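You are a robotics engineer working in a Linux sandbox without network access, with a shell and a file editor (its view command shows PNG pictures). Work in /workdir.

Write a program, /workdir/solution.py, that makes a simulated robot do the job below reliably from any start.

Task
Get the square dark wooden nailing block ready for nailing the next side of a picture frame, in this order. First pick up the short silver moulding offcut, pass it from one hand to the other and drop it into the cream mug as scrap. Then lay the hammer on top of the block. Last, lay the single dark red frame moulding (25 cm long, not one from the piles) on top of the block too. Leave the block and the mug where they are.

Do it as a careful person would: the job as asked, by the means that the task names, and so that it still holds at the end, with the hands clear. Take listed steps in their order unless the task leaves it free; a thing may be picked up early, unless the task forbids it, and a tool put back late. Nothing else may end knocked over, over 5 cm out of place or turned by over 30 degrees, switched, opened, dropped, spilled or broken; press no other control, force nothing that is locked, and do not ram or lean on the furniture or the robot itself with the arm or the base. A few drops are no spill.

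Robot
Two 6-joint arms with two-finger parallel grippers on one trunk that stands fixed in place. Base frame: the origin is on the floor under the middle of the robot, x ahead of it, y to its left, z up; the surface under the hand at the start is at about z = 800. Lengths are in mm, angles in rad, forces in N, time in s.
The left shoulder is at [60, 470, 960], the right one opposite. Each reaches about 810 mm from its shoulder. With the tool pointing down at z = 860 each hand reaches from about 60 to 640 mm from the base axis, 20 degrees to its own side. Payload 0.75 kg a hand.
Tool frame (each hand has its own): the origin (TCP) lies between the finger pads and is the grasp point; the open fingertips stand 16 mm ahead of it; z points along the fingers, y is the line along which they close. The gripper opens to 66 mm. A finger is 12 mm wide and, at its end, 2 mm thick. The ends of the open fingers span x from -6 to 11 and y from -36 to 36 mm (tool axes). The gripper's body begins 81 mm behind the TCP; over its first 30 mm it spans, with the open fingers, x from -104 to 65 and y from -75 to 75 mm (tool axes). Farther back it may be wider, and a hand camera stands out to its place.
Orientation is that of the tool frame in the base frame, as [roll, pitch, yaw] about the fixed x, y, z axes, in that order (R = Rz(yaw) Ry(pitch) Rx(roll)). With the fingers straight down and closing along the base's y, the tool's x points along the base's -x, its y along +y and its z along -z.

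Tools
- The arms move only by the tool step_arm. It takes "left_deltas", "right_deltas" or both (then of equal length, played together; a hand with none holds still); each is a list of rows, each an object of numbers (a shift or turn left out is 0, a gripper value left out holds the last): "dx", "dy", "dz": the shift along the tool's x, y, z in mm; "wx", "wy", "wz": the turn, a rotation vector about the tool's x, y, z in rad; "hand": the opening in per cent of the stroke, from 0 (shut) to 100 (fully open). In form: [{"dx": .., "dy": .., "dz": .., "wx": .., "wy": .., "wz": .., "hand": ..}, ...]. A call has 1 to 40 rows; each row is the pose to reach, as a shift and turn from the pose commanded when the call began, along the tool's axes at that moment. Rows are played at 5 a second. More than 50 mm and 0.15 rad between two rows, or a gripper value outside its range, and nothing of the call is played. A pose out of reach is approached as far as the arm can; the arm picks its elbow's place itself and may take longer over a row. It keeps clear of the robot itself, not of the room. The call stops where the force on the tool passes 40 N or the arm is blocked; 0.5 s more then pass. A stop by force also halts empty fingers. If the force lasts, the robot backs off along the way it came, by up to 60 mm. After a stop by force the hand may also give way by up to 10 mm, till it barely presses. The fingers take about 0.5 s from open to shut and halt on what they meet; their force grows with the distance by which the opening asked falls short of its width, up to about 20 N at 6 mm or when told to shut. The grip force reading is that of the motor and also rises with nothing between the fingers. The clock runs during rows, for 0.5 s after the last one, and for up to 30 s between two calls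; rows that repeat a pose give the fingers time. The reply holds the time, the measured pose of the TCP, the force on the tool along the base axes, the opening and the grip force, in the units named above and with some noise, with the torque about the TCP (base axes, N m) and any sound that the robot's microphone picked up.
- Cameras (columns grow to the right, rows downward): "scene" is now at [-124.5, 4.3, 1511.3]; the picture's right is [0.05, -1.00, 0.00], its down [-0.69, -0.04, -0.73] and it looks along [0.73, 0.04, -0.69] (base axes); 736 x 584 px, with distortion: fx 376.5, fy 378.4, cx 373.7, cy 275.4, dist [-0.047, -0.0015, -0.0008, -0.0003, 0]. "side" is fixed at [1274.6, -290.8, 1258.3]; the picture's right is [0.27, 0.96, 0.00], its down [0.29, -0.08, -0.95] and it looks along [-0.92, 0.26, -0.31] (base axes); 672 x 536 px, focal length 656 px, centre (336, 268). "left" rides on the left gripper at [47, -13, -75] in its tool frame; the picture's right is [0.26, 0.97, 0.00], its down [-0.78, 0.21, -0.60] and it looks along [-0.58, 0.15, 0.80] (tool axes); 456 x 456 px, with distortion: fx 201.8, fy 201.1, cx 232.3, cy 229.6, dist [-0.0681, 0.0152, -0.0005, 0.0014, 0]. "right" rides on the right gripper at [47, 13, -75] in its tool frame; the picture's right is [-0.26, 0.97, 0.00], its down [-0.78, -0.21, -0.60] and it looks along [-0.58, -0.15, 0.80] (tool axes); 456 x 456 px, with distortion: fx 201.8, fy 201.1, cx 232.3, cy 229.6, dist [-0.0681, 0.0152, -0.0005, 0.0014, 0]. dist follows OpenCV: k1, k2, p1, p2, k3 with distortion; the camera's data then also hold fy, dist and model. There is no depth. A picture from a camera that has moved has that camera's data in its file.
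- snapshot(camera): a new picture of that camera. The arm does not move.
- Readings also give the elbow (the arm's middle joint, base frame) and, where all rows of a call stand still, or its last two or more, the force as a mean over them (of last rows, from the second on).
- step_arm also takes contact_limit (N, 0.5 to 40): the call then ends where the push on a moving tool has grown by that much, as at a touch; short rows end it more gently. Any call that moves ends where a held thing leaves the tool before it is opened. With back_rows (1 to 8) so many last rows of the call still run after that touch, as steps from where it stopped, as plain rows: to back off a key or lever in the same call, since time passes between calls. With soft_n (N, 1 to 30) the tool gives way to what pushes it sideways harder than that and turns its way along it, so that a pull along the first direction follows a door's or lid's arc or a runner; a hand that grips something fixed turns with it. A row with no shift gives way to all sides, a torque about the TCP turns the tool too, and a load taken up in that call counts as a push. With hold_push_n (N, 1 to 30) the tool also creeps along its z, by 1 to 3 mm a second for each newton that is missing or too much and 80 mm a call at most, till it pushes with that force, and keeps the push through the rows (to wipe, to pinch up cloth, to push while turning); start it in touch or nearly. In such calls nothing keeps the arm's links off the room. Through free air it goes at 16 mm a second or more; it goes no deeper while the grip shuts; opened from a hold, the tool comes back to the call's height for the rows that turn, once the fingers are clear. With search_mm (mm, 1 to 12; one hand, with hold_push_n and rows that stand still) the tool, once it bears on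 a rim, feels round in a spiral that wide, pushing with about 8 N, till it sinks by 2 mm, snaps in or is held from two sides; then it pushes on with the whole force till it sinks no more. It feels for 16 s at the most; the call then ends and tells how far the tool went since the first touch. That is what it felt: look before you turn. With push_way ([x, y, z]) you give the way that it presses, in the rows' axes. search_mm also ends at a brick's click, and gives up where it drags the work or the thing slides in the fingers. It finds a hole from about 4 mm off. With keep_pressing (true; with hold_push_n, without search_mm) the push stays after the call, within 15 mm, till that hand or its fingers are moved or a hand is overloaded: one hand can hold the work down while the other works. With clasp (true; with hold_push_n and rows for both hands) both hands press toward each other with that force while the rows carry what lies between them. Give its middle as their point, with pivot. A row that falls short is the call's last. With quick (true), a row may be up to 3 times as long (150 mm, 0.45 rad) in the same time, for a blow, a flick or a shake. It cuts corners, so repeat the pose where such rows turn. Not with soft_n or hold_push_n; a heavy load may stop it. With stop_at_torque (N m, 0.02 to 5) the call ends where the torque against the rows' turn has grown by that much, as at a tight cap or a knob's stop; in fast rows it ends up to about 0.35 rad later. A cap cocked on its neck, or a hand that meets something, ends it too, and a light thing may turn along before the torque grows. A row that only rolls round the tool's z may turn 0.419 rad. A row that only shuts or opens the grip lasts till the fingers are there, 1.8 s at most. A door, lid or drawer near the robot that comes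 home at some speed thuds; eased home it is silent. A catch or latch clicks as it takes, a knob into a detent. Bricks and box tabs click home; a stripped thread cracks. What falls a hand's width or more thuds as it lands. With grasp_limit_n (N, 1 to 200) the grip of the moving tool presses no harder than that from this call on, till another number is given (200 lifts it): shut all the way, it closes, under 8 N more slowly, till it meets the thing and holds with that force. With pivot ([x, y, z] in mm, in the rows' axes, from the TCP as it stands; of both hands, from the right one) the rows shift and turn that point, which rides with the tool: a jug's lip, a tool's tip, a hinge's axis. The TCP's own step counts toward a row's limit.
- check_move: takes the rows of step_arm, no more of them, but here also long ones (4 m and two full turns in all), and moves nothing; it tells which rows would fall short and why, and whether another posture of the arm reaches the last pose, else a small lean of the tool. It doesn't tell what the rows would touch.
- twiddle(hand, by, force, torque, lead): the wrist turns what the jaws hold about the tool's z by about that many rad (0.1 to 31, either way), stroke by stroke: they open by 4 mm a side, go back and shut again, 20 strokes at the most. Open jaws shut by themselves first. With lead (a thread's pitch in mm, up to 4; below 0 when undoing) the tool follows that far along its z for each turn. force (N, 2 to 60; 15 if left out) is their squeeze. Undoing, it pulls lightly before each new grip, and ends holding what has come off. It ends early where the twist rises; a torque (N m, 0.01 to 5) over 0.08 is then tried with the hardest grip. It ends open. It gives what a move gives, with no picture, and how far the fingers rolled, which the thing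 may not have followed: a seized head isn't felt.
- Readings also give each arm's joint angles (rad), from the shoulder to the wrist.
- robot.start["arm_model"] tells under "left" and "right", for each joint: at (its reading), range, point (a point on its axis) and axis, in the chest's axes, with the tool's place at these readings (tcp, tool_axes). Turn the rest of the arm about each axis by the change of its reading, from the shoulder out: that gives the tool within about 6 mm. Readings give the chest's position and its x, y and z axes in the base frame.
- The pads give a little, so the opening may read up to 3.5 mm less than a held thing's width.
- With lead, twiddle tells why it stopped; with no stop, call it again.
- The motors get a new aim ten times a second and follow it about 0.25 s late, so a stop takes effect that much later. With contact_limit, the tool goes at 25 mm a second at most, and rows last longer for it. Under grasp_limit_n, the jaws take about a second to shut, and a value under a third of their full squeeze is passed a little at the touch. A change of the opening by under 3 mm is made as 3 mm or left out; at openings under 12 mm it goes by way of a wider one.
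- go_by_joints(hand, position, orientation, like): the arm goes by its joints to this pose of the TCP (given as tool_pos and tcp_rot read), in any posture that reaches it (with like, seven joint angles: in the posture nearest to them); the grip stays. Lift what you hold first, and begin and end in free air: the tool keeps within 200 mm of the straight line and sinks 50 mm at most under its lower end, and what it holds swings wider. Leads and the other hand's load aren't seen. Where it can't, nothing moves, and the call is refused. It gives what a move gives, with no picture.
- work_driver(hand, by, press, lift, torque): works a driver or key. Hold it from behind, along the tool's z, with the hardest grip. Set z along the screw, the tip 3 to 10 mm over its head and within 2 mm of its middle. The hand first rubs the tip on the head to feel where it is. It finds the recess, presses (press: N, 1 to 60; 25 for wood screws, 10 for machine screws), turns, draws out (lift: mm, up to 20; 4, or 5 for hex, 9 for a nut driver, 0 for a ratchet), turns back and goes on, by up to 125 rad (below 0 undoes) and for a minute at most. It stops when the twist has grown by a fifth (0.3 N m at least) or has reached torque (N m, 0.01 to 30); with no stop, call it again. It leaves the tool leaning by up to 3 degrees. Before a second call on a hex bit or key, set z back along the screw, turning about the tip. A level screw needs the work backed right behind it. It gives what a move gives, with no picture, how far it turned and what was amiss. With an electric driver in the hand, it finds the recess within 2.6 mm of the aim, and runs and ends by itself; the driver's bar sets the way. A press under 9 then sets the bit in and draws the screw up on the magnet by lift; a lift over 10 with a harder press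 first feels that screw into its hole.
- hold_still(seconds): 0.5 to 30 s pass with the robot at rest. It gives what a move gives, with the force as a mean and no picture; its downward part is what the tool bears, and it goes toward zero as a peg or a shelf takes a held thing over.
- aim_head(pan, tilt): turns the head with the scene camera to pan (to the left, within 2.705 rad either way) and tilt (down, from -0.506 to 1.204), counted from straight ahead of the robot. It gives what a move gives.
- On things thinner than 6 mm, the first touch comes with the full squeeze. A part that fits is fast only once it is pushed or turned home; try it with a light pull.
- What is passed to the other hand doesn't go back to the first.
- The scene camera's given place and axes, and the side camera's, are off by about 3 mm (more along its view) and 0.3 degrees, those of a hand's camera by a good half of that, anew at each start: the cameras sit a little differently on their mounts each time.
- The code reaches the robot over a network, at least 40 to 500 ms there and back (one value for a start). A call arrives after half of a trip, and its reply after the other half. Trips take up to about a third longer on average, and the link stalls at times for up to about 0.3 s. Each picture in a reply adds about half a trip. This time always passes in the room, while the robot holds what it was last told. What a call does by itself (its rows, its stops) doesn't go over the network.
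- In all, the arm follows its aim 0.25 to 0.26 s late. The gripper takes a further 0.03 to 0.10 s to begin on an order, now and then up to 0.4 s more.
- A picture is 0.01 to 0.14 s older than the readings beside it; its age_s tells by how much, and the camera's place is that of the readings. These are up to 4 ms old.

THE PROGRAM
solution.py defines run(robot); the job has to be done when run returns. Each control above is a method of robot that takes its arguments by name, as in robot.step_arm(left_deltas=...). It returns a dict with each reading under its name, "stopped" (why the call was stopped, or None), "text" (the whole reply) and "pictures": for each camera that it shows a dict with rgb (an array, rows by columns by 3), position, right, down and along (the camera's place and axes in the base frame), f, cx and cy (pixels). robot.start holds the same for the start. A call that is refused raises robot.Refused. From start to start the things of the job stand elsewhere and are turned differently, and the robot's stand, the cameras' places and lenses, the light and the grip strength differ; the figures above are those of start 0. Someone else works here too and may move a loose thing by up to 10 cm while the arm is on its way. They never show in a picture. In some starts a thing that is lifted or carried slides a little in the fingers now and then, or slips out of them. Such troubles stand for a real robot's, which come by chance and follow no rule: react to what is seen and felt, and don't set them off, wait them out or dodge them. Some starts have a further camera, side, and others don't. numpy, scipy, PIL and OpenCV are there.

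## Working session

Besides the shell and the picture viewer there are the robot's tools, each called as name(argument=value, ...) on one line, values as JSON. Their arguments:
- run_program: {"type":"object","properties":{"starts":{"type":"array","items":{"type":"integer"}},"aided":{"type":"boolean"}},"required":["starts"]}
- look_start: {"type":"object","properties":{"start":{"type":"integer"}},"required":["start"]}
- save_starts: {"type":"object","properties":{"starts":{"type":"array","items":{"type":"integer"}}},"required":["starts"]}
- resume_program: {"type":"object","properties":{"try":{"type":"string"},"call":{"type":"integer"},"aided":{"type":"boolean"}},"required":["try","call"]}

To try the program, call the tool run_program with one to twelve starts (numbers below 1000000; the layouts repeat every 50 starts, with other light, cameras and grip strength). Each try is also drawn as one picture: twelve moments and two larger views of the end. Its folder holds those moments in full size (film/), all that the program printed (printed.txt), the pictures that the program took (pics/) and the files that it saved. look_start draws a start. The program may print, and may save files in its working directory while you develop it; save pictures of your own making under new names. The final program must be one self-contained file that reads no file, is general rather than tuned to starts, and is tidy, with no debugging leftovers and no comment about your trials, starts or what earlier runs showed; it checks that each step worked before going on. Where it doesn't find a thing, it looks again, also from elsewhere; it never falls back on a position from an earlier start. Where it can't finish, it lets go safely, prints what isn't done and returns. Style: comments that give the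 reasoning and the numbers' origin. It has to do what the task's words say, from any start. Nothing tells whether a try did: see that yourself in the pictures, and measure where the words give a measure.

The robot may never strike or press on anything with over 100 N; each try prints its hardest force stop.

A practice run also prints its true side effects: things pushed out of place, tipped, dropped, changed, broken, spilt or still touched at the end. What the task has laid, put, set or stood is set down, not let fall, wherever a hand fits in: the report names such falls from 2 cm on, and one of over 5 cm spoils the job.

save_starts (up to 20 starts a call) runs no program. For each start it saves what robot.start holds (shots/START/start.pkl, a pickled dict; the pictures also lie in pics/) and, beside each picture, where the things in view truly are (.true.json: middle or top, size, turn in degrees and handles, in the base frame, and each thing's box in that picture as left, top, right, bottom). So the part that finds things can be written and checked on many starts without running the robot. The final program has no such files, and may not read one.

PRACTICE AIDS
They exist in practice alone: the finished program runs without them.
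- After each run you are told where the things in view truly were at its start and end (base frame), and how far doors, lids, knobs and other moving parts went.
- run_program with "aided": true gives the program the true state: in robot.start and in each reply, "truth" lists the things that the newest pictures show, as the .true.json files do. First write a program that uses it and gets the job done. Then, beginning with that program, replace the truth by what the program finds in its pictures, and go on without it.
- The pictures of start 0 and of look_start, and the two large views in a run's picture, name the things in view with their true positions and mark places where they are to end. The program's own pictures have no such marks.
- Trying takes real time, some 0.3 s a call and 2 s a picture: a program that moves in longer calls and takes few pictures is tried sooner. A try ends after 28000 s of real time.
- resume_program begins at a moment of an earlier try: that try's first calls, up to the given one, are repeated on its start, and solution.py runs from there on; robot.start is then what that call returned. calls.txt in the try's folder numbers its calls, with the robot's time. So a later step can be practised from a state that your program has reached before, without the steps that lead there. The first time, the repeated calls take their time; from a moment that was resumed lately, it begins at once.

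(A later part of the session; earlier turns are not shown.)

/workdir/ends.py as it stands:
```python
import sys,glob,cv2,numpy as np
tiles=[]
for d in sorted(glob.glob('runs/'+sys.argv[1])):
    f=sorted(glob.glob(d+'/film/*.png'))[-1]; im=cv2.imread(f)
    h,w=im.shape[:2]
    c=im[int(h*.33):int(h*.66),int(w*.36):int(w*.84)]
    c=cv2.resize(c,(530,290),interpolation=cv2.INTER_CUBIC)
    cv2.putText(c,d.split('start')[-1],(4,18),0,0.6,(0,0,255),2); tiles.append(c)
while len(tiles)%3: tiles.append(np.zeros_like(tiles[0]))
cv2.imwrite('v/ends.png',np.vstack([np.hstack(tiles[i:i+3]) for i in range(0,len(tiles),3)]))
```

View /workdir/v/ends.png

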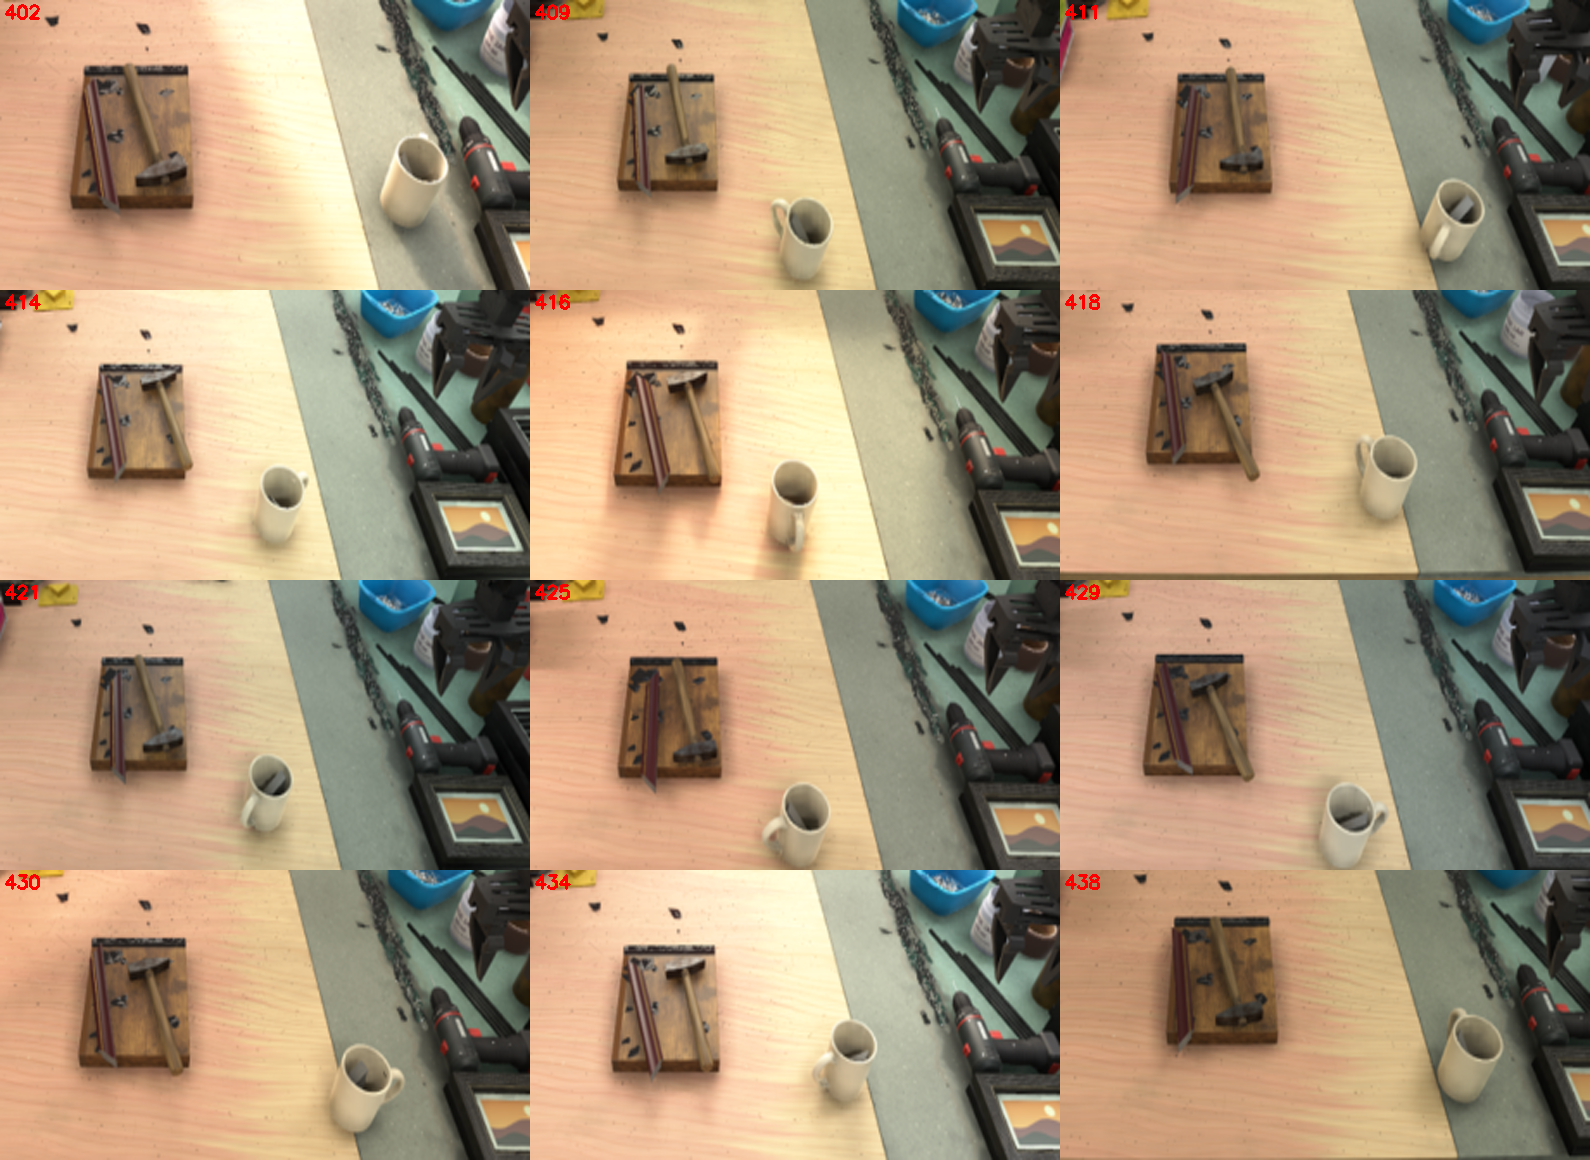

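run_program(starts=[40,41,42,43,44,45,46,47,48,49])

```text
start 40: the program ran to its end; ended at 286 s after 181 calls; force stops 3, the hardest at 40 N; side effects: none; picture: runs/037_start40/film.png
truly, at the start (base frame, mm): silver moulding offcut middle [370.0, 350.0, 809.0], turned 168.0 degrees; mug middle [358.0, -240.0, 847.0], turned 134.0 degrees; hammer middle [586.0, -197.0, 810.0], turned -95.0 degrees; nailing block top [572.0, 100.0, 830.0], turned -91.0 degrees; twenty-five centimetre red frame moulding middle [482.0, 250.0, 809.0], turned 178.0 degrees; nailing block middle [580.0, 100.0, 818.0], turned -90.0 degrees
truly, at the end (base frame, mm): silver moulding offcut middle [364.0, -261.0, 837.0], turned 64.0 degrees; mug middle [358.0, -240.0, 847.0], turned 134.0 degrees; hammer middle [552.0, 79.0, 840.0], turned 167.0 degrees; nailing block top [571.0, 100.0, 830.0], turned -91.0 degrees; twenty-five centimetre red frame moulding middle [535.0, 158.0, 839.0], turned 177.0 degrees; charcoal picture frame middle [344.0, -574.0, 827.0], turned -92.0 degrees; black picture frame middle [342.0, -572.0, 809.0], turned -90.0 degrees; drill speed switch middle [473.0, -487.0, 826.0], slid to 0.0 (shut 0.0, open 10.0); cordless drill middle [473.0, -560.0, 825.0], turned -3.0 degrees; drill trigger middle [498.0, -557.0, 825.0], slid to -0.0 (shut 0.0, open 8.0); rear battery catch middle [436.0, -649.0, 826.0], turned to -0.0 degrees (shut 0.0, open 10.0); drill clutch ring middle [537.0, -518.0, 825.0], turned to -0.0 degrees (shut 0.0, open 288.0); drill battery middle [464.0, -649.0, 825.0], turned -3.0 degrees; drill chuck middle [570.0, -520.0, 824.0], turned to -0.0 degrees (shut 0.0, open 360.0); bronze water bottle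 middle [605.0, -742.0, 919.0], turned -90.0 degrees; black spacer strip middle [616.0, -620.0, 803.0], turned -161.0 degrees
truly, parts that move: drill speed switch slides from 0 (shut) to 10 (open) mm: 0 at the start, 0 to 0 on the way, 0 at the end; drill trigger slides from 0 (shut) to 8 (open) mm: -0 at the start, -0 to -0 on the way, -0 at the end; rear battery catch turns from 0 (shut) to 10 (open) degrees: -0 at the start, -0 to -0 on the way, -0 at the end; drill clutch ring turns from 0 (shut) to 288 (open) degrees: -0 at the start, -0 to -0 on the way, -0 at the end; drill chuck turns from 0 (shut) to 360 (open) degrees: -0 at the start, -0 to -0 on the way, -0 at the end
Done.

start 41: the program ran to its end; ended at 190 s after 118 calls; force stops 0; side effects: none; picture: runs/037_start41/film.png
truly, at the start (base frame, mm): silver moulding offcut middle [254.0, 426.0, 809.0], turned -131.0 degrees; mug middle [332.0, -315.0, 847.0], turned 122.0 degrees; hammer middle [612.0, -151.0, 810.0], turned 21.0 degrees; nailing block top [522.0, 100.0, 830.0], turned -91.0 degrees; twenty-five centimetre red frame moulding middle [496.0, 369.0, 809.0], turned 141.0 degrees; nailing block middle [530.0, 100.0, 818.0], turned -90.0 degrees
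truly, at the end (base frame, mm): silver moulding offcut middle [338.0, -321.0, 837.0], turned -69.0 degrees; mug middle [332.0, -315.0, 847.0], turned 122.0 degrees; hammer middle [519.0, 71.0, 840.0], turned 14.0 degrees; nailing block top [522.0, 97.0, 830.0], turned -90.0 degrees; twenty-five centimetre red frame moulding middle [484.0, 141.0, 839.0], turned -178.0 degrees; drill speed switch middle [423.0, -487.0, 826.0], slid to 0.0 (shut 0.0, open 10.0); charcoal picture frame middle [294.0, -574.0, 827.0], turned -92.0 degrees; cordless drill middle [423.0, -560.0, 825.0], turned -3.0 degrees; black picture frame middle [292.0, -572.0, 809.0], turned -90.0 degrees; drill trigger middle [448.0, -558.0, 825.0], slid to -0.0 (shut 0.0, open 8.0); drill clutch ring middle [487.0, -518.0, 825.0], turned to -0.0 degrees (shut 0.0, open 288.0); rear battery catch middle [385.0, -649.0, 826.0], turned to -0.0 degrees (shut 0.0, open 10.0); drill chuck middle [520.0, -520.0, 824.0], turned to -0.0 degrees (shut 0.0, open 360.0); drill battery middle [414.0, -649.0, 825.0], turned -3.0 degrees; black spacer strip middle [566.0, -621.0, 803.0], turned -161.0 degrees; bronze water bottle middle [555.0, -742.0, 919.0], turned -90.0 degrees
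truly, parts that move: drill speed switch slides from 0 (shut) to 10 (open) mm: 0 at the start, 0 to 0 on the way, 0 at the end; drill trigger slides from 0 (shut) to 8 (open) mm: -0 at the start, -0 to -0 on the way, -0 at the end; drill clutch ring turns from 0 (shut) to 288 (open) degrees: -0 at the start, -0 to -0 on the way, -0 at the end; rear battery catch turns from 0 (shut) to 10 (open) degrees: -0 at the start, -0 to -0 on the way, -0 at the end; drill chuck turns from 0 (shut) to 360 (open) degrees: -0 at the start, -0 to -0 on the way, -0 at the end; red mini drawer slides from 0 (shut) to 88 (open) mm: 0 at the start, 0 to 0 on the way, 0 at the end; blue mini drawer slides from 0 (shut) to 88 (open) mm: -0 at the start, -0 to -0 on the way, -0 at the end; green mini drawer slides from 0 (shut) to 88 (open) mm: -0 at the start, -0 to -0 on the way, -0 at the end
Done.

start 42: the program ran to its end; ended at 224 s after 129 calls; force stops 0; side effects: none; picture: runs/037_start42/film.png
truly, at the start (base frame, mm): silver moulding offcut middle [320.0, 429.0, 809.0], turned -112.0 degrees; mug middle [287.0, -179.0, 847.0], turned -46.0 degrees; hammer middle [574.0, -326.0, 810.0], turned -52.0 degrees; nailing block top [522.0, 50.0, 830.0], turned -91.0 degrees; twenty-five centimetre red frame moulding middle [527.0, 322.0, 809.0], turned -113.0 degrees; nailing block middle [530.0, 50.0, 818.0], turned -90.0 degrees
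truly, at the end (base frame, mm): silver moulding offcut middle [270.0, -174.0, 838.0], turned 55.0 degrees; mug middle [287.0, -179.0, 847.0], turned -46.0 degrees; hammer middle [521.0, 25.0, 840.0], turned 11.0 degrees; nailing block top [522.0, 45.0, 830.0], turned -90.0 degrees; twenty-five centimetre red frame moulding middle [478.0, 107.0, 839.0], turned -177.0 degrees; drill speed switch middle [423.0, -537.0, 826.0], slid to 0.0 (shut 0.0, open 10.0); cordless drill middle [423.0, -610.0, 825.0], turned -3.0 degrees; charcoal picture frame middle [294.0, -624.0, 827.0], turned -92.0 degrees; drill trigger middle [448.0, -608.0, 825.0], slid to -0.0 (shut 0.0, open 8.0); black picture frame middle [292.0, -622.0, 809.0], turned -90.0 degrees; drill clutch ring middle [487.0, -568.0, 825.0], turned to -0.0 degrees (shut 0.0, open 288.0); drill chuck middle [520.0, -570.0, 824.0], turned to -0.0 degrees (shut 0.0, open 360.0); rear battery catch middle [385.0, -699.0, 826.0], turned to -0.0 degrees (shut 0.0, open 10.0); drill battery middle [414.0, -699.0, 825.0], turned -3.0 degrees; black spacer strip middle [566.0, -671.0, 803.0], turned -161.0 degrees; black spacer strip middle [581.0, -655.0, 803.0], turned -161.0 degrees
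truly, parts that move: drill speed switch slides from 0 (shut) to 10 (open) mm: 0 at the start, 0 to 0 on the way, 0 at the end; drill trigger slides from 0 (shut) to 8 (open) mm: -0 at the start, -0 to -0 on the way, -0 at the end; drill clutch ring turns from 0 (shut) to 288 (open) degrees: -0 at the start, -0 to -0 on the way, -0 at the end; drill chuck turns from 0 (shut) to 360 (open) degrees: -0 at the start, -0 to -0 on the way, -0 at the end; rear battery catch turns from 0 (shut) to 10 (open) degrees: -0 at the start, -0 to -0 on the way, -0 at the end; front clamp screw turns from 0 (shut) to 1440 (open) degrees: 0 at the start, 0 to 0 on the way, 0 at the end; red mini drawer slides from 0 (shut) to 88 (open) mm: 0 at the start, 0 to 0 on the way, 0 at the end; blue mini drawer slides from 0 (shut) to 88 (open) mm: -0 at the start, -0 to -0 on the way, -0 at the end
Setback: the hammer has been moved.
Done.

start 43: the program ran to its end; ended at 222 s after 142 calls; force stops 0; side effects: none; picture: runs/037_start43/film.png
truly, at the start (base frame, mm): silver moulding offcut middle [352.0, 446.0, 809.0], turned 92.0 degrees; mug middle [323.0, -313.0, 847.0], turned 74.0 degrees; hammer middle [536.0, -295.0, 810.0], turned -56.0 degrees; nailing block top [522.0, 100.0, 830.0], turned -91.0 degrees; twenty-five centimetre red frame moulding middle [499.0, 421.0, 809.0], turned 100.0 degrees; nailing block middle [530.0, 100.0, 818.0], turned -90.0 degrees
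truly, at the end (base frame, mm): silver moulding offcut middle [309.0, -334.0, 837.0], turned 30.0 degrees; mug middle [323.0, -313.0, 847.0], turned 74.0 degrees; hammer middle [520.0, 83.0, 840.0], turned 16.0 degrees; nailing block top [523.0, 102.0, 830.0], turned -91.0 degrees; twenty-five centimetre red frame moulding middle [478.0, 152.0, 839.0], turned -174.0 degrees; drill speed switch middle [423.0, -487.0, 826.0], slid to 0.0 (shut 0.0, open 10.0); charcoal picture frame middle [294.0, -574.0, 827.0], turned -92.0 degrees; cordless drill middle [423.0, -560.0, 825.0], turned -3.0 degrees; black picture frame middle [292.0, -572.0, 809.0], turned -90.0 degrees; drill trigger middle [448.0, -557.0, 825.0], slid to -0.0 (shut 0.0, open 8.0); drill clutch ring middle [487.0, -518.0, 825.0], turned to -0.0 degrees (shut 0.0, open 288.0); rear battery catch middle [386.0, -649.0, 826.0], turned to -0.0 degrees (shut 0.0, open 10.0); drill battery middle [414.0, -649.0, 825.0], turned -3.0 degrees; drill chuck middle [520.0, -520.0, 824.0], turned to -0.0 degrees (shut 0.0, open 360.0); bronze water bottle middle [555.0, -742.0, 919.0], turned -90.0 degrees; black spacer strip middle [566.0, -620.0, 803.0], turned -161.0 degrees
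truly, parts that move: drill speed switch slides from 0 (shut) to 10 (open) mm: 0 at the start, 0 to 0 on the way, 0 at the end; drill trigger slides from 0 (shut) to 8 (open) mm: -0 at the start, -0 to -0 on the way, -0 at the end; drill clutch ring turns from 0 (shut) to 288 (open) degrees: -0 at the start, -0 to -0 on the way, -0 at the end; rear battery catch turns from 0 (shut) to 10 (open) degrees: -0 at the start, -0 to -0 on the way, -0 at the end; drill chuck turns from 0 (shut) to 360 (open) degrees: -0 at the start, -0 to -0 on the way, -0 at the end; front clamp screw turns from 0 (shut) to 1440 (open) degrees: 0 at the start, 0 to 0 on the way, 0 at the end; red mini drawer slides from 0 (shut) to 88 (open) mm: 0 at the start, 0 to 0 on the way, 0 at the end; blue mini drawer slides from 0 (shut) to 88 (open) mm: -0 at the start, -0 to -0 on the way, -0 at the end
Setback: the hammer slipped in the right hand.
Done.

start 44: the program ran to its end; ended at 238 s after 118 calls; force stops 0; side effects: none; picture: runs/037_start44/film.png
truly, at the start (base frame, mm): silver moulding offcut middle [401.0, 303.0, 809.0], turned -158.0 degrees; mug middle [294.0, -145.0, 847.0], turned 129.0 degrees; hammer middle [664.0, -198.0, 810.0], turned -28.0 degrees; nailing block top [522.0, 50.0, 830.0], turned -91.0 degrees; twenty-five centimetre red frame moulding middle [480.0, 240.0, 809.0], turned 0.0 degrees; nailing block middle [530.0, 50.0, 818.0], turned -90.0 degrees
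truly, at the end (base frame, mm): silver moulding offcut middle [300.0, -168.0, 838.0], turned 64.0 degrees; mug middle [294.0, -145.0, 847.0], turned 129.0 degrees; hammer middle [526.0, 39.0, 843.0], turned 17.0 degrees; nailing block top [522.0, 51.0, 830.0], turned -91.0 degrees; twenty-five centimetre red frame moulding middle [480.0, 107.0, 839.0], turned 10.0 degrees; drill speed switch middle [423.0, -537.0, 826.0], slid to 0.0 (shut 0.0, open 10.0); cordless drill middle [423.0, -610.0, 825.0], turned -3.0 degrees; charcoal picture frame middle [294.0, -624.0, 827.0], turned -92.0 degrees; drill trigger middle [448.0, -608.0, 825.0], slid to -0.0 (shut 0.0, open 8.0); black picture frame middle [292.0, -622.0, 809.0], turned -90.0 degrees; drill clutch ring middle [487.0, -568.0, 825.0], turned to -0.0 degrees (shut 0.0, open 288.0); drill chuck middle [520.0, -570.0, 824.0], turned to -0.0 degrees (shut 0.0, open 360.0); rear battery catch middle [385.0, -699.0, 826.0], turned to -0.0 degrees (shut 0.0, open 10.0); drill battery middle [414.0, -699.0, 825.0], turned -3.0 degrees; front battery catch middle [442.0, -702.0, 825.0], turned to -0.0 degrees (shut 0.0, open 10.0); black spacer strip middle [566.0, -671.0, 803.0], turned -161.0 degrees
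truly, parts that move: drill speed switch slides from 0 (shut) to 10 (open) mm: 0 at the start, 0 to 0 on the way, 0 at the end; drill trigger slides from 0 (shut) to 8 (open) mm: -0 at the start, -0 to -0 on the way, -0 at the end; drill clutch ring turns from 0 (shut) to 288 (open) degrees: -0 at the start, -0 to -0 on the way, -0 at the end; drill chuck turns from 0 (shut) to 360 (open) degrees: -0 at the start, -0 to -0 on the way, -0 at the end; rear battery catch turns from 0 (shut) to 10 (open) degrees: -0 at the start, -0 to -0 on the way, -0 at the end; front battery catch turns from 0 (shut) to 10 (open) degrees: -0 at the start, -0 to -0 on the way, -0 at the end; front clamp screw turns from 0 (shut) to 1440 (open) degrees: 0 at the start, 0 to 0 on the way, 0 at the end; red mini drawer slides from 0 (shut) to 88 (open) mm: 0 at the start, 0 to 0 on the way, 0 at the end
Done.

start 45: the program ran to its end; ended at 277 s after 148 calls; force stops 0; side effects: none; picture: runs/037_start45/film.png
truly, at the start (base frame, mm): silver moulding offcut middle [456.0, 323.0, 809.0], turned 58.0 degrees; mug middle [360.0, -393.0, 847.0], turned 110.0 degrees; hammer middle [713.0, -201.0, 810.0], turned -35.0 degrees; nailing block top [522.0, 50.0, 830.0], turned -91.0 degrees; twenty-five centimetre red frame moulding middle [484.0, 198.0, 809.0], turned -2.0 degrees; nailing block middle [530.0, 50.0, 818.0], turned -90.0 degrees
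truly, at the end (base frame, mm): silver moulding offcut middle [374.0, -417.0, 838.0], turned -40.0 degrees; mug middle [360.0, -393.0, 847.0], turned 110.0 degrees; hammer middle [544.0, 24.0, 844.0], turned 14.0 degrees; nailing block top [522.0, 50.0, 830.0], turned -91.0 degrees; twenty-five centimetre red frame moulding middle [487.0, 96.0, 839.0], turned 1.0 degrees; drill speed switch middle [423.0, -537.0, 826.0], slid to 0.0 (shut 0.0, open 10.0); cordless drill middle [423.0, -610.0, 825.0], turned -3.0 degrees; charcoal picture frame middle [294.0, -624.0, 827.0], turned -92.0 degrees; drill trigger middle [448.0, -608.0, 825.0], slid to -0.0 (shut 0.0, open 8.0); black picture frame middle [292.0, -622.0, 809.0], turned -90.0 degrees; drill clutch ring middle [487.0, -568.0, 825.0], turned to -0.0 degrees (shut 0.0, open 288.0); drill chuck middle [520.0, -570.0, 824.0], turned to -0.0 degrees (shut 0.0, open 360.0); rear battery catch middle [385.0, -699.0, 826.0], turned to -0.0 degrees (shut 0.0, open 10.0); drill battery middle [414.0, -699.0, 825.0], turned -3.0 degrees; black spacer strip middle [566.0, -671.0, 803.0], turned -161.0 degrees; black spacer strip middle [581.0, -655.0, 803.0], turned -161.0 degrees
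truly, parts that move: drill speed switch slides from 0 (shut) to 10 (open) mm: 0 at the start, 0 to 0 on the way, 0 at the end; drill trigger slides from 0 (shut) to 8 (open) mm: -0 at the start, -0 to -0 on the way, -0 at the end; drill clutch ring turns from 0 (shut) to 288 (open) degrees: -0 at the start, -0 to -0 on the way, -0 at the end; drill chuck turns from 0 (shut) to 360 (open) degrees: -0 at the start, -0 to -0 on the way, -0 at the end; rear battery catch turns from 0 (shut) to 10 (open) degrees: -0 at the start, -0 to -0 on the way, -0 at the end; blue mini drawer slides from 0 (shut) to 88 (open) mm: -0 at the start, -0 to -0 on the way, -0 at the end; red mini drawer slides from 0 (shut) to 88 (open) mm: 0 at the start, 0 to 0 on the way, 0 at the end; green mini drawer slides from 0 (shut) to 88 (open) mm: -0 at the start, -0 to -0 on the way, -0 at the end
Done.

start 46: the program ran to its end; ended at 224 s after 143 calls; force stops 0; side effects: none; picture: runs/037_start46/film.png
truly, at the start (base frame, mm): silver moulding offcut middle [433.0, 383.0, 809.0], turned 9.0 degrees; mug middle [319.0, -380.0, 847.0], turned -177.0 degrees; hammer middle [459.0, -207.0, 810.0], turned 162.0 degrees; nailing block top [572.0, 50.0, 830.0], turned -91.0 degrees; twenty-five centimetre red frame moulding middle [529.0, 205.0, 809.0], turned -180.0 degrees; nailing block middle [580.0, 50.0, 818.0], turned -90.0 degrees
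truly, at the end (base frame, mm): silver moulding offcut middle [343.0, -370.0, 837.0], turned 53.0 degrees; mug middle [319.0, -380.0, 847.0], turned -177.0 degrees; hammer middle [517.0, -20.0, 840.0], turned -159.0 degrees; nailing block top [572.0, 50.0, 830.0], turned -91.0 degrees; twenty-five centimetre red frame moulding middle [541.0, 100.0, 839.0], turned -164.0 degrees; charcoal picture frame middle [344.0, -624.0, 827.0], turned -92.0 degrees; drill speed switch middle [473.0, -537.0, 826.0], slid to 0.0 (shut 0.0, open 10.0); black picture frame middle [342.0, -622.0, 809.0], turned -90.0 degrees; cordless drill middle [473.0, -610.0, 825.0], turned -3.0 degrees; drill trigger middle [498.0, -607.0, 825.0], slid to -0.0 (shut 0.0, open 8.0); drill clutch ring middle [537.0, -568.0, 825.0], turned to -0.0 degrees (shut 0.0, open 288.0); rear battery catch middle [436.0, -699.0, 826.0], turned to -0.0 degrees (shut 0.0, open 10.0); drill chuck middle [570.0, -570.0, 824.0], turned to -0.0 degrees (shut 0.0, open 360.0); drill battery middle [464.0, -699.0, 825.0], turned -3.0 degrees; black spacer strip middle [616.0, -670.0, 803.0], turned -161.0 degrees; black spacer strip middle [611.0, -683.0, 803.0], turned -161.0 degrees
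truly, parts that move: drill speed switch slides from 0 (shut) to 10 (open) mm: 0 at the start, 0 to 0 on the way, 0 at the end; drill trigger slides from 0 (shut) to 8 (open) mm: -0 at the start, -0 to -0 on the way, -0 at the end; drill clutch ring turns from 0 (shut) to 288 (open) degrees: -0 at the start, -0 to -0 on the way, -0 at the end; rear battery catch turns from 0 (shut) to 10 (open) degrees: -0 at the start, -0 to -0 on the way, -0 at the end; drill chuck turns from 0 (shut) to 360 (open) degrees: -0 at the start, -0 to -0 on the way, -0 at the end; front clamp screw turns from 0 (shut) to 1440 (open) degrees: 0 at the start, 0 to 0 on the way, 0 at the end; blue mini drawer slides from 0 (shut) to 88 (open) mm: -0 at the start, -0 to -0 on the way, -0 at the end; red mini drawer slides from 0 (shut) to 88 (open) mm: 0 at the start, 0 to 0 on the way, 0 at the end
Done.

start 47: the program ran to its end; ended at 232 s after 127 calls; force stops 0; side effects: none; picture: runs/037_start47/film.png
truly, at the start (base frame, mm): silver moulding offcut middle [365.0, 295.0, 809.0], turned -171.0 degrees; mug middle [405.0, -308.0, 847.0], turned 44.0 degrees; hammer middle [650.0, -233.0, 810.0], turned -38.0 degrees; nailing block top [572.0, 100.0, 830.0], turned -91.0 degrees; twenty-five centimetre red frame moulding middle [610.0, 337.0, 809.0], turned 57.0 degrees
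truly, at the end (base frame, mm): silver moulding offcut middle [387.0, -329.0, 837.0], turned 59.0 degrees; mug middle [405.0, -308.0, 847.0], turned 44.0 degrees; hammer middle [575.0, 75.0, 842.0], turned 20.0 degrees; nailing block top [572.0, 101.0, 830.0], turned -91.0 degrees; twenty-five centimetre red frame moulding middle [541.0, 151.0, 839.0], turned 15.0 degrees; charcoal picture frame middle [344.0, -574.0, 827.0], turned -92.0 degrees; black picture frame middle [342.0, -572.0, 809.0], turned -90.0 degrees; drill speed switch middle [473.0, -487.0, 826.0], slid to 0.0 (shut 0.0, open 10.0); cordless drill middle [473.0, -560.0, 825.0], turned -3.0 degrees; drill trigger middle [498.0, -558.0, 825.0], slid to -0.0 (shut 0.0, open 8.0); rear battery catch middle [435.0, -649.0, 826.0], turned to -0.0 degrees (shut 0.0, open 10.0); drill clutch ring middle [537.0, -518.0, 825.0], turned to -0.0 degrees (shut 0.0, open 288.0); drill battery middle [464.0, -649.0, 825.0], turned -3.0 degrees; drill chuck middle [570.0, -520.0, 824.0], turned to -0.0 degrees (shut 0.0, open 360.0); bronze water bottle middle [605.0, -742.0, 919.0], turned -90.0 degrees; black spacer strip middle [616.0, -621.0, 803.0], turned -161.0 degrees
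truly, parts that move: drill speed switch slides from 0 (shut) to 10 (open) mm: 0 at the start, 0 to 0 on the way, 0 at the end; drill trigger slides from 0 (shut) to 8 (open) mm: -0 at the start, -0 to -0 on the way, -0 at the end; rear battery catch turns from 0 (shut) to 10 (open) degrees: -0 at the start, -0 to -0 on the way, -0 at the end; drill clutch ring turns from 0 (shut) to 288 (open) degrees: -0 at the start, -0 to -0 on the way, -0 at the end; drill chuck turns from 0 (shut) to 360 (open) degrees: -0 at the start, -0 to -0 on the way, -0 at the end; blue mini drawer slides from 0 (shut) to 88 (open) mm: -0 at the start, -0 to -0 on the way, -0 at the end; red mini drawer slides from 0 (shut) to 88 (open) mm: 0 at the start, 0 to 0 on the way, 0 at the end; green mini drawer slides from 0 (shut) to 88 (open) mm: -0 at the start, -0 to -0 on the way, -0 at the end
Done.

start 48: the program ran to its end; ended at 250 s after 134 calls; force stops 0; side effects: none; picture: runs/037_start48/film.png
truly, at the start (base frame, mm): silver moulding offcut middle [397.0, 376.0, 809.0], turned -88.0 degrees; mug middle [344.0, -388.0, 847.0], turned 89.0 degrees; hammer middle [544.0, -243.0, 810.0], turned -40.0 degrees; nailing block top [522.0, 50.0, 830.0], turned -91.0 degrees; twenty-five centimetre red frame moulding middle [558.0, 278.0, 809.0], turned 133.0 degrees; drill speed switch middle [423.0, -537.0, 826.0], slid to 0.0 (shut 0.0, open 10.0); nailing block middle [530.0, 50.0, 818.0], turned -90.0 degrees; drill clutch ring middle [487.0, -568.0, 825.0], turned to -0.0 degrees (shut 0.0, open 288.0)
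truly, at the end (base frame, mm): silver moulding offcut middle [348.0, -397.0, 837.0], turned 58.0 degrees; mug middle [344.0, -388.0, 847.0], turned 90.0 degrees; hammer middle [517.0, 39.0, 840.0], turned 15.0 degrees; nailing block top [522.0, 52.0, 830.0], turned -91.0 degrees; twenty-five centimetre red frame moulding middle [490.0, 118.0, 839.0], turned -165.0 degrees; drill speed switch middle [423.0, -537.0, 826.0], slid to 0.0 (shut 0.0, open 10.0); cordless drill middle [423.0, -610.0, 825.0], turned -3.0 degrees; charcoal picture frame middle [294.0, -624.0, 827.0], turned -92.0 degrees; drill trigger middle [448.0, -607.0, 825.0], slid to -0.0 (shut 0.0, open 8.0); black picture frame middle [292.0, -622.0, 809.0], turned -90.0 degrees; drill clutch ring middle [487.0, -568.0, 825.0], turned to -0.0 degrees (shut 0.0, open 288.0); drill chuck middle [520.0, -570.0, 824.0], turned to -0.0 degrees (shut 0.0, open 360.0); rear battery catch middle [386.0, -699.0, 826.0], turned to -0.0 degrees (shut 0.0, open 10.0); drill battery middle [414.0, -699.0, 825.0], turned -3.0 degrees; black spacer strip middle [566.0, -670.0, 803.0], turned -161.0 degrees; black spacer strip middle [582.0, -655.0, 803.0], turned -161.0 degrees
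truly, parts that move: drill speed switch slides from 0 (shut) to 10 (open) mm: 0 at the start, 0 to 0 on the way, 0 at the end; drill clutch ring turns from 0 (shut) to 288 (open) degrees: -0 at the start, -0 to -0 on the way, -0 at the end; drill trigger slides from 0 (shut) to 8 (open) mm: -0 at the start, -0 to -0 on the way, -0 at the end; drill chuck turns from 0 (shut) to 360 (open) degrees: -0 at the start, -0 to -0 on the way, -0 at the end; rear battery catch turns from 0 (shut) to 10 (open) degrees: -0 at the start, -0 to -0 on the way, -0 at the end; blue mini drawer slides from 0 (shut) to 88 (open) mm: -0 at the start, -0 to -0 on the way, -0 at the end; red mini drawer slides from 0 (shut) to 88 (open) mm: 0 at the start, 0 to 0 on the way, 0 at the end; green mini drawer slides from 0 (shut) to 88 (open) mm: -0 at the start, -0 to -0 on the way, -0 at the end
Done.

start 49: the program ran to its end; ended at 271 s after 143 calls; force stops 0; side effects: none; picture: runs/037_start49/film.png
truly, at the start (base frame, mm): silver moulding offcut middle [314.0, 402.0, 809.0], turned -170.0 degrees; mug middle [283.0, -183.0, 847.0], turned -24.0 degrees; hammer middle [468.0, -205.0, 810.0], turned -86.0 degrees; nailing block top [522.0, 50.0, 830.0], turned -91.0 degrees; twenty-five centimetre red frame moulding middle [395.0, 255.0, 809.0], turned 6.0 degrees; nailing block middle [530.0, 50.0, 818.0], turned -90.0 degrees
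truly, at the end (base frame, mm): silver moulding offcut middle [263.0, -185.0, 837.0], turned 66.0 degrees; mug middle [283.0, -183.0, 847.0], turned -24.0 degrees; hammer middle [450.0, 0.0, 840.0], turned -168.0 degrees; nailing block top [522.0, 47.0, 830.0], turned -91.0 degrees; twenty-five centimetre red frame moulding middle [468.0, 126.0, 839.0], turned 41.0 degrees; drill speed switch middle [423.0, -537.0, 826.0], slid to 0.0 (shut 0.0, open 10.0); cordless drill middle [423.0, -610.0, 825.0], turned -3.0 degrees; charcoal picture frame middle [294.0, -624.0, 827.0], turned -92.0 degrees; drill trigger middle [448.0, -607.0, 825.0], slid to -0.0 (shut 0.0, open 8.0); drill clutch ring middle [487.0, -568.0, 825.0], turned to -0.0 degrees (shut 0.0, open 288.0); black picture frame middle [292.0, -622.0, 809.0], turned -90.0 degrees; drill chuck middle [520.0, -570.0, 824.0], turned to -0.0 degrees (shut 0.0, open 360.0); rear battery catch middle [386.0, -699.0, 826.0], turned to -0.0 degrees (shut 0.0, open 10.0); drill battery middle [414.0, -699.0, 825.0], turned -3.0 degrees; black spacer strip middle [566.0, -670.0, 803.0], turned -161.0 degrees; black spacer strip middle [582.0, -655.0, 803.0], turned -161.0 degrees
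truly, parts that move: drill speed switch slides from 0 (shut) to 10 (open) mm: 0 at the start, 0 to 0 on the way, 0 at the end; drill trigger slides from 0 (shut) to 8 (open) mm: -0 at the start, -0 to -0 on the way, -0 at the end; drill clutch ring turns from 0 (shut) to 288 (open) degrees: -0 at the start, -0 to -0 on the way, -0 at the end; drill chuck turns from 0 (shut) to 360 (open) degrees: -0 at the start, -0 to -0 on the way, -0 at the end; rear battery catch turns from 0 (shut) to 10 (open) degrees: -0 at the start, -0 to -0 on the way, -0 at the end; front clamp screw turns from 0 (shut) to 1440 (open) degrees: 0 at the start, 0 to 0 on the way, 0 at the end; red mini drawer slides from 0 (shut) to 88 (open) mm: 0 at the start, 0 to 0 on the way, 0 at the end; blue mini drawer slides from 0 (shut) to 88 (open) mm: -0 at the start, -0 to -0 on the way, -0 at the end
Setback: the hammer is not where it was seen.
Setback: the red moulding slipped in the left hand.
The block is nowhere to be seen.
Not done: the moulding onto the block; the last check of the hammer.
```

```bash
cd /workdir && python ends.py '037*' && ls runs/037_start49 runs/037_start49/pics && cat runs/037_start49/printed.txt && wc -l p/*.py solution.py
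```

```text
runs/037_start49:
calls.txt
film
film.png
pics
printed.txt
solution.py

runs/037_start49/pics:
000_left.json
000_left.png
000_right.json
000_right.png
000_scene.json
000_scene.png
000_side.json
000_side.png
004_scene.json
004_scene.png
007_left.json
007_left.png
009_left.json
009_left.png
012_left.json
012_left.png
014_left.json
014_left.png
029_right.json
029_right.png
035_right.json
035_right.png
040_right.json
040_right.png
048_right.json
048_right.png
052_right.json
052_right.png
054_right.json
054_right.png
078_scene.json
078_scene.png
081_right.json
081_right.png
083_right.json
083_right.png
087_right.json
087_right.png
092_scene.json
092_scene.png
095_right.json
095_right.png
097_right.json
097_right.png
103_right.json
103_right.png
114_scene.json
114_scene.png
128_scene.json
128_scene.png
130_left.json
130_left.png
132_left.json
132_left.png
135_left.json
135_left.png
139_left.json
139_left.png
153_scene.json
153_scene.png
156_scene.json
156_scene.png
158_scene.json
158_scene.png
160_left.json
160_left.png
162_left.json
162_left.png
164_left.json
164_left.png
167_right.json
167_right.png
169_right.json
169_right.png
171_right.json
171_right.png
Setback: the hammer is not where it was seen.
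Setback: the red moulding slipped in the left hand.
The block is nowhere to be seen.
Not done: the moulding onto the block; the last check of the hammer.
   115 p/a_head.py
   101 p/b_things.py
   221 p/c_seeing.py
   192 p/d_bench.py
   219 p/e_arms.py
   182 p/f_plan.py
   422 p/g_job.py
    72 p/z_dev.py
    13 p/z_miss.py
    20 p/z_resume.py
    62 p/zz_faults.py
  1452 solution.py
  3071 total
```

View /workdir/v/ends.png

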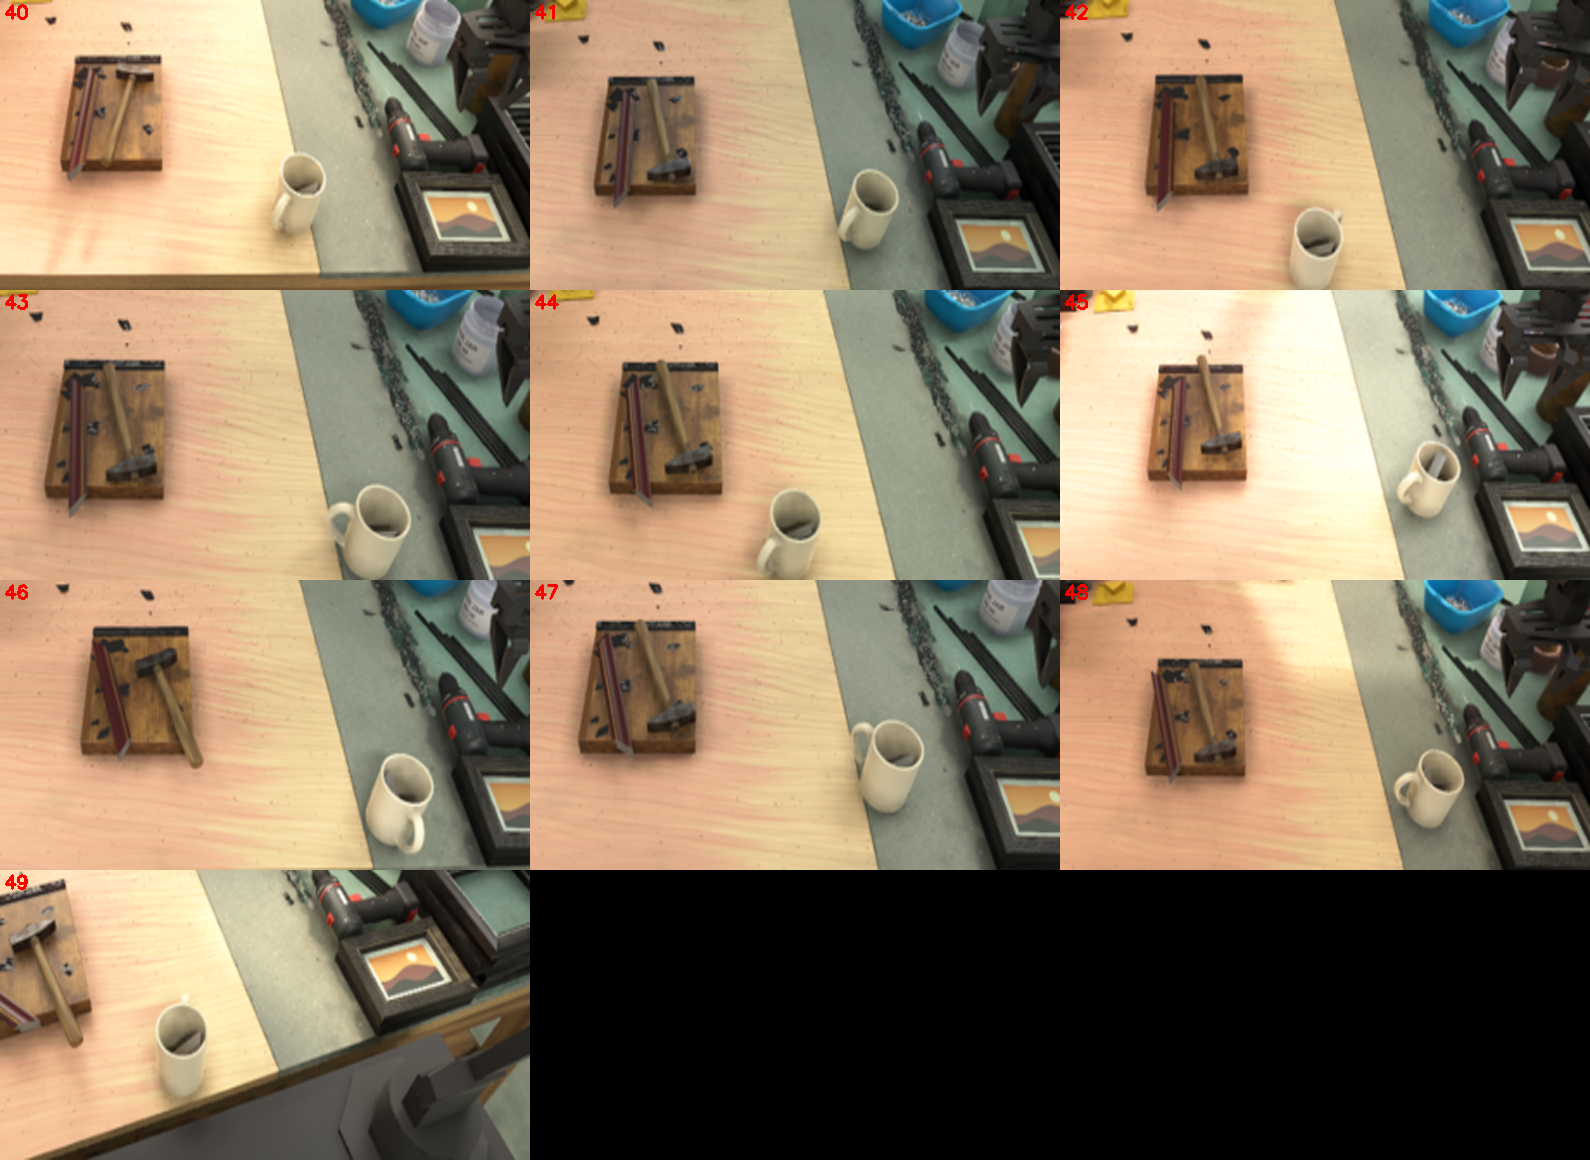

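```bash
cd /workdir && cat pm.py && python pm.py 037_start49 3 128_scene 153_scene 156_scene 158_scene 139_left 160_left; sed -n 125,175p runs/037_start49/calls.txt | cut -c1-200
```

```text
import sys,cv2,numpy as np
d='runs/'+sys.argv[1]+'/pics/'; cols=int(sys.argv[2]); t=[]
for n in sys.argv[3:]:
    im=cv2.imread(d+n+'.png')
    if 'scene' in n: h,w=im.shape[:2]; im=im[int(h*.25):int(h*.70),int(w*.38):int(w*.74)]
    im=cv2.resize(im,(330,330),interpolation=cv2.INTER_AREA if 'scene' not in n else cv2.INTER_CUBIC); cv2.putText(im,n,(4,18),0,0.6,(0,0,255),2); t.append(im)
while len(t)%cols: t.append(np.zeros_like(t[0]))
cv2.imwrite('v/m.png',np.vstack([np.hstack(t[i:i+cols]) for i in range(0,len(t),cols)]))
125 240.2 s snapshot
126 242.8 s step_arm
127 244.4 s aim_head
128 244.7 s snapshot
129 247.0 s aim_head
130 247.3 s snapshot
131 251.5 s step_arm
132 251.8 s snapshot
133 254.2 s step_arm
134 254.6 s snapshot
135 256.9 s step_arm
136 257.3 s snapshot
137 261.3 s step_arm
138 261.6 s snapshot
139 264.0 s step_arm
140 264.3 s snapshot
141 266.8 s step_arm
142 267.1 s snapshot
143 271.1 s step_arm
```

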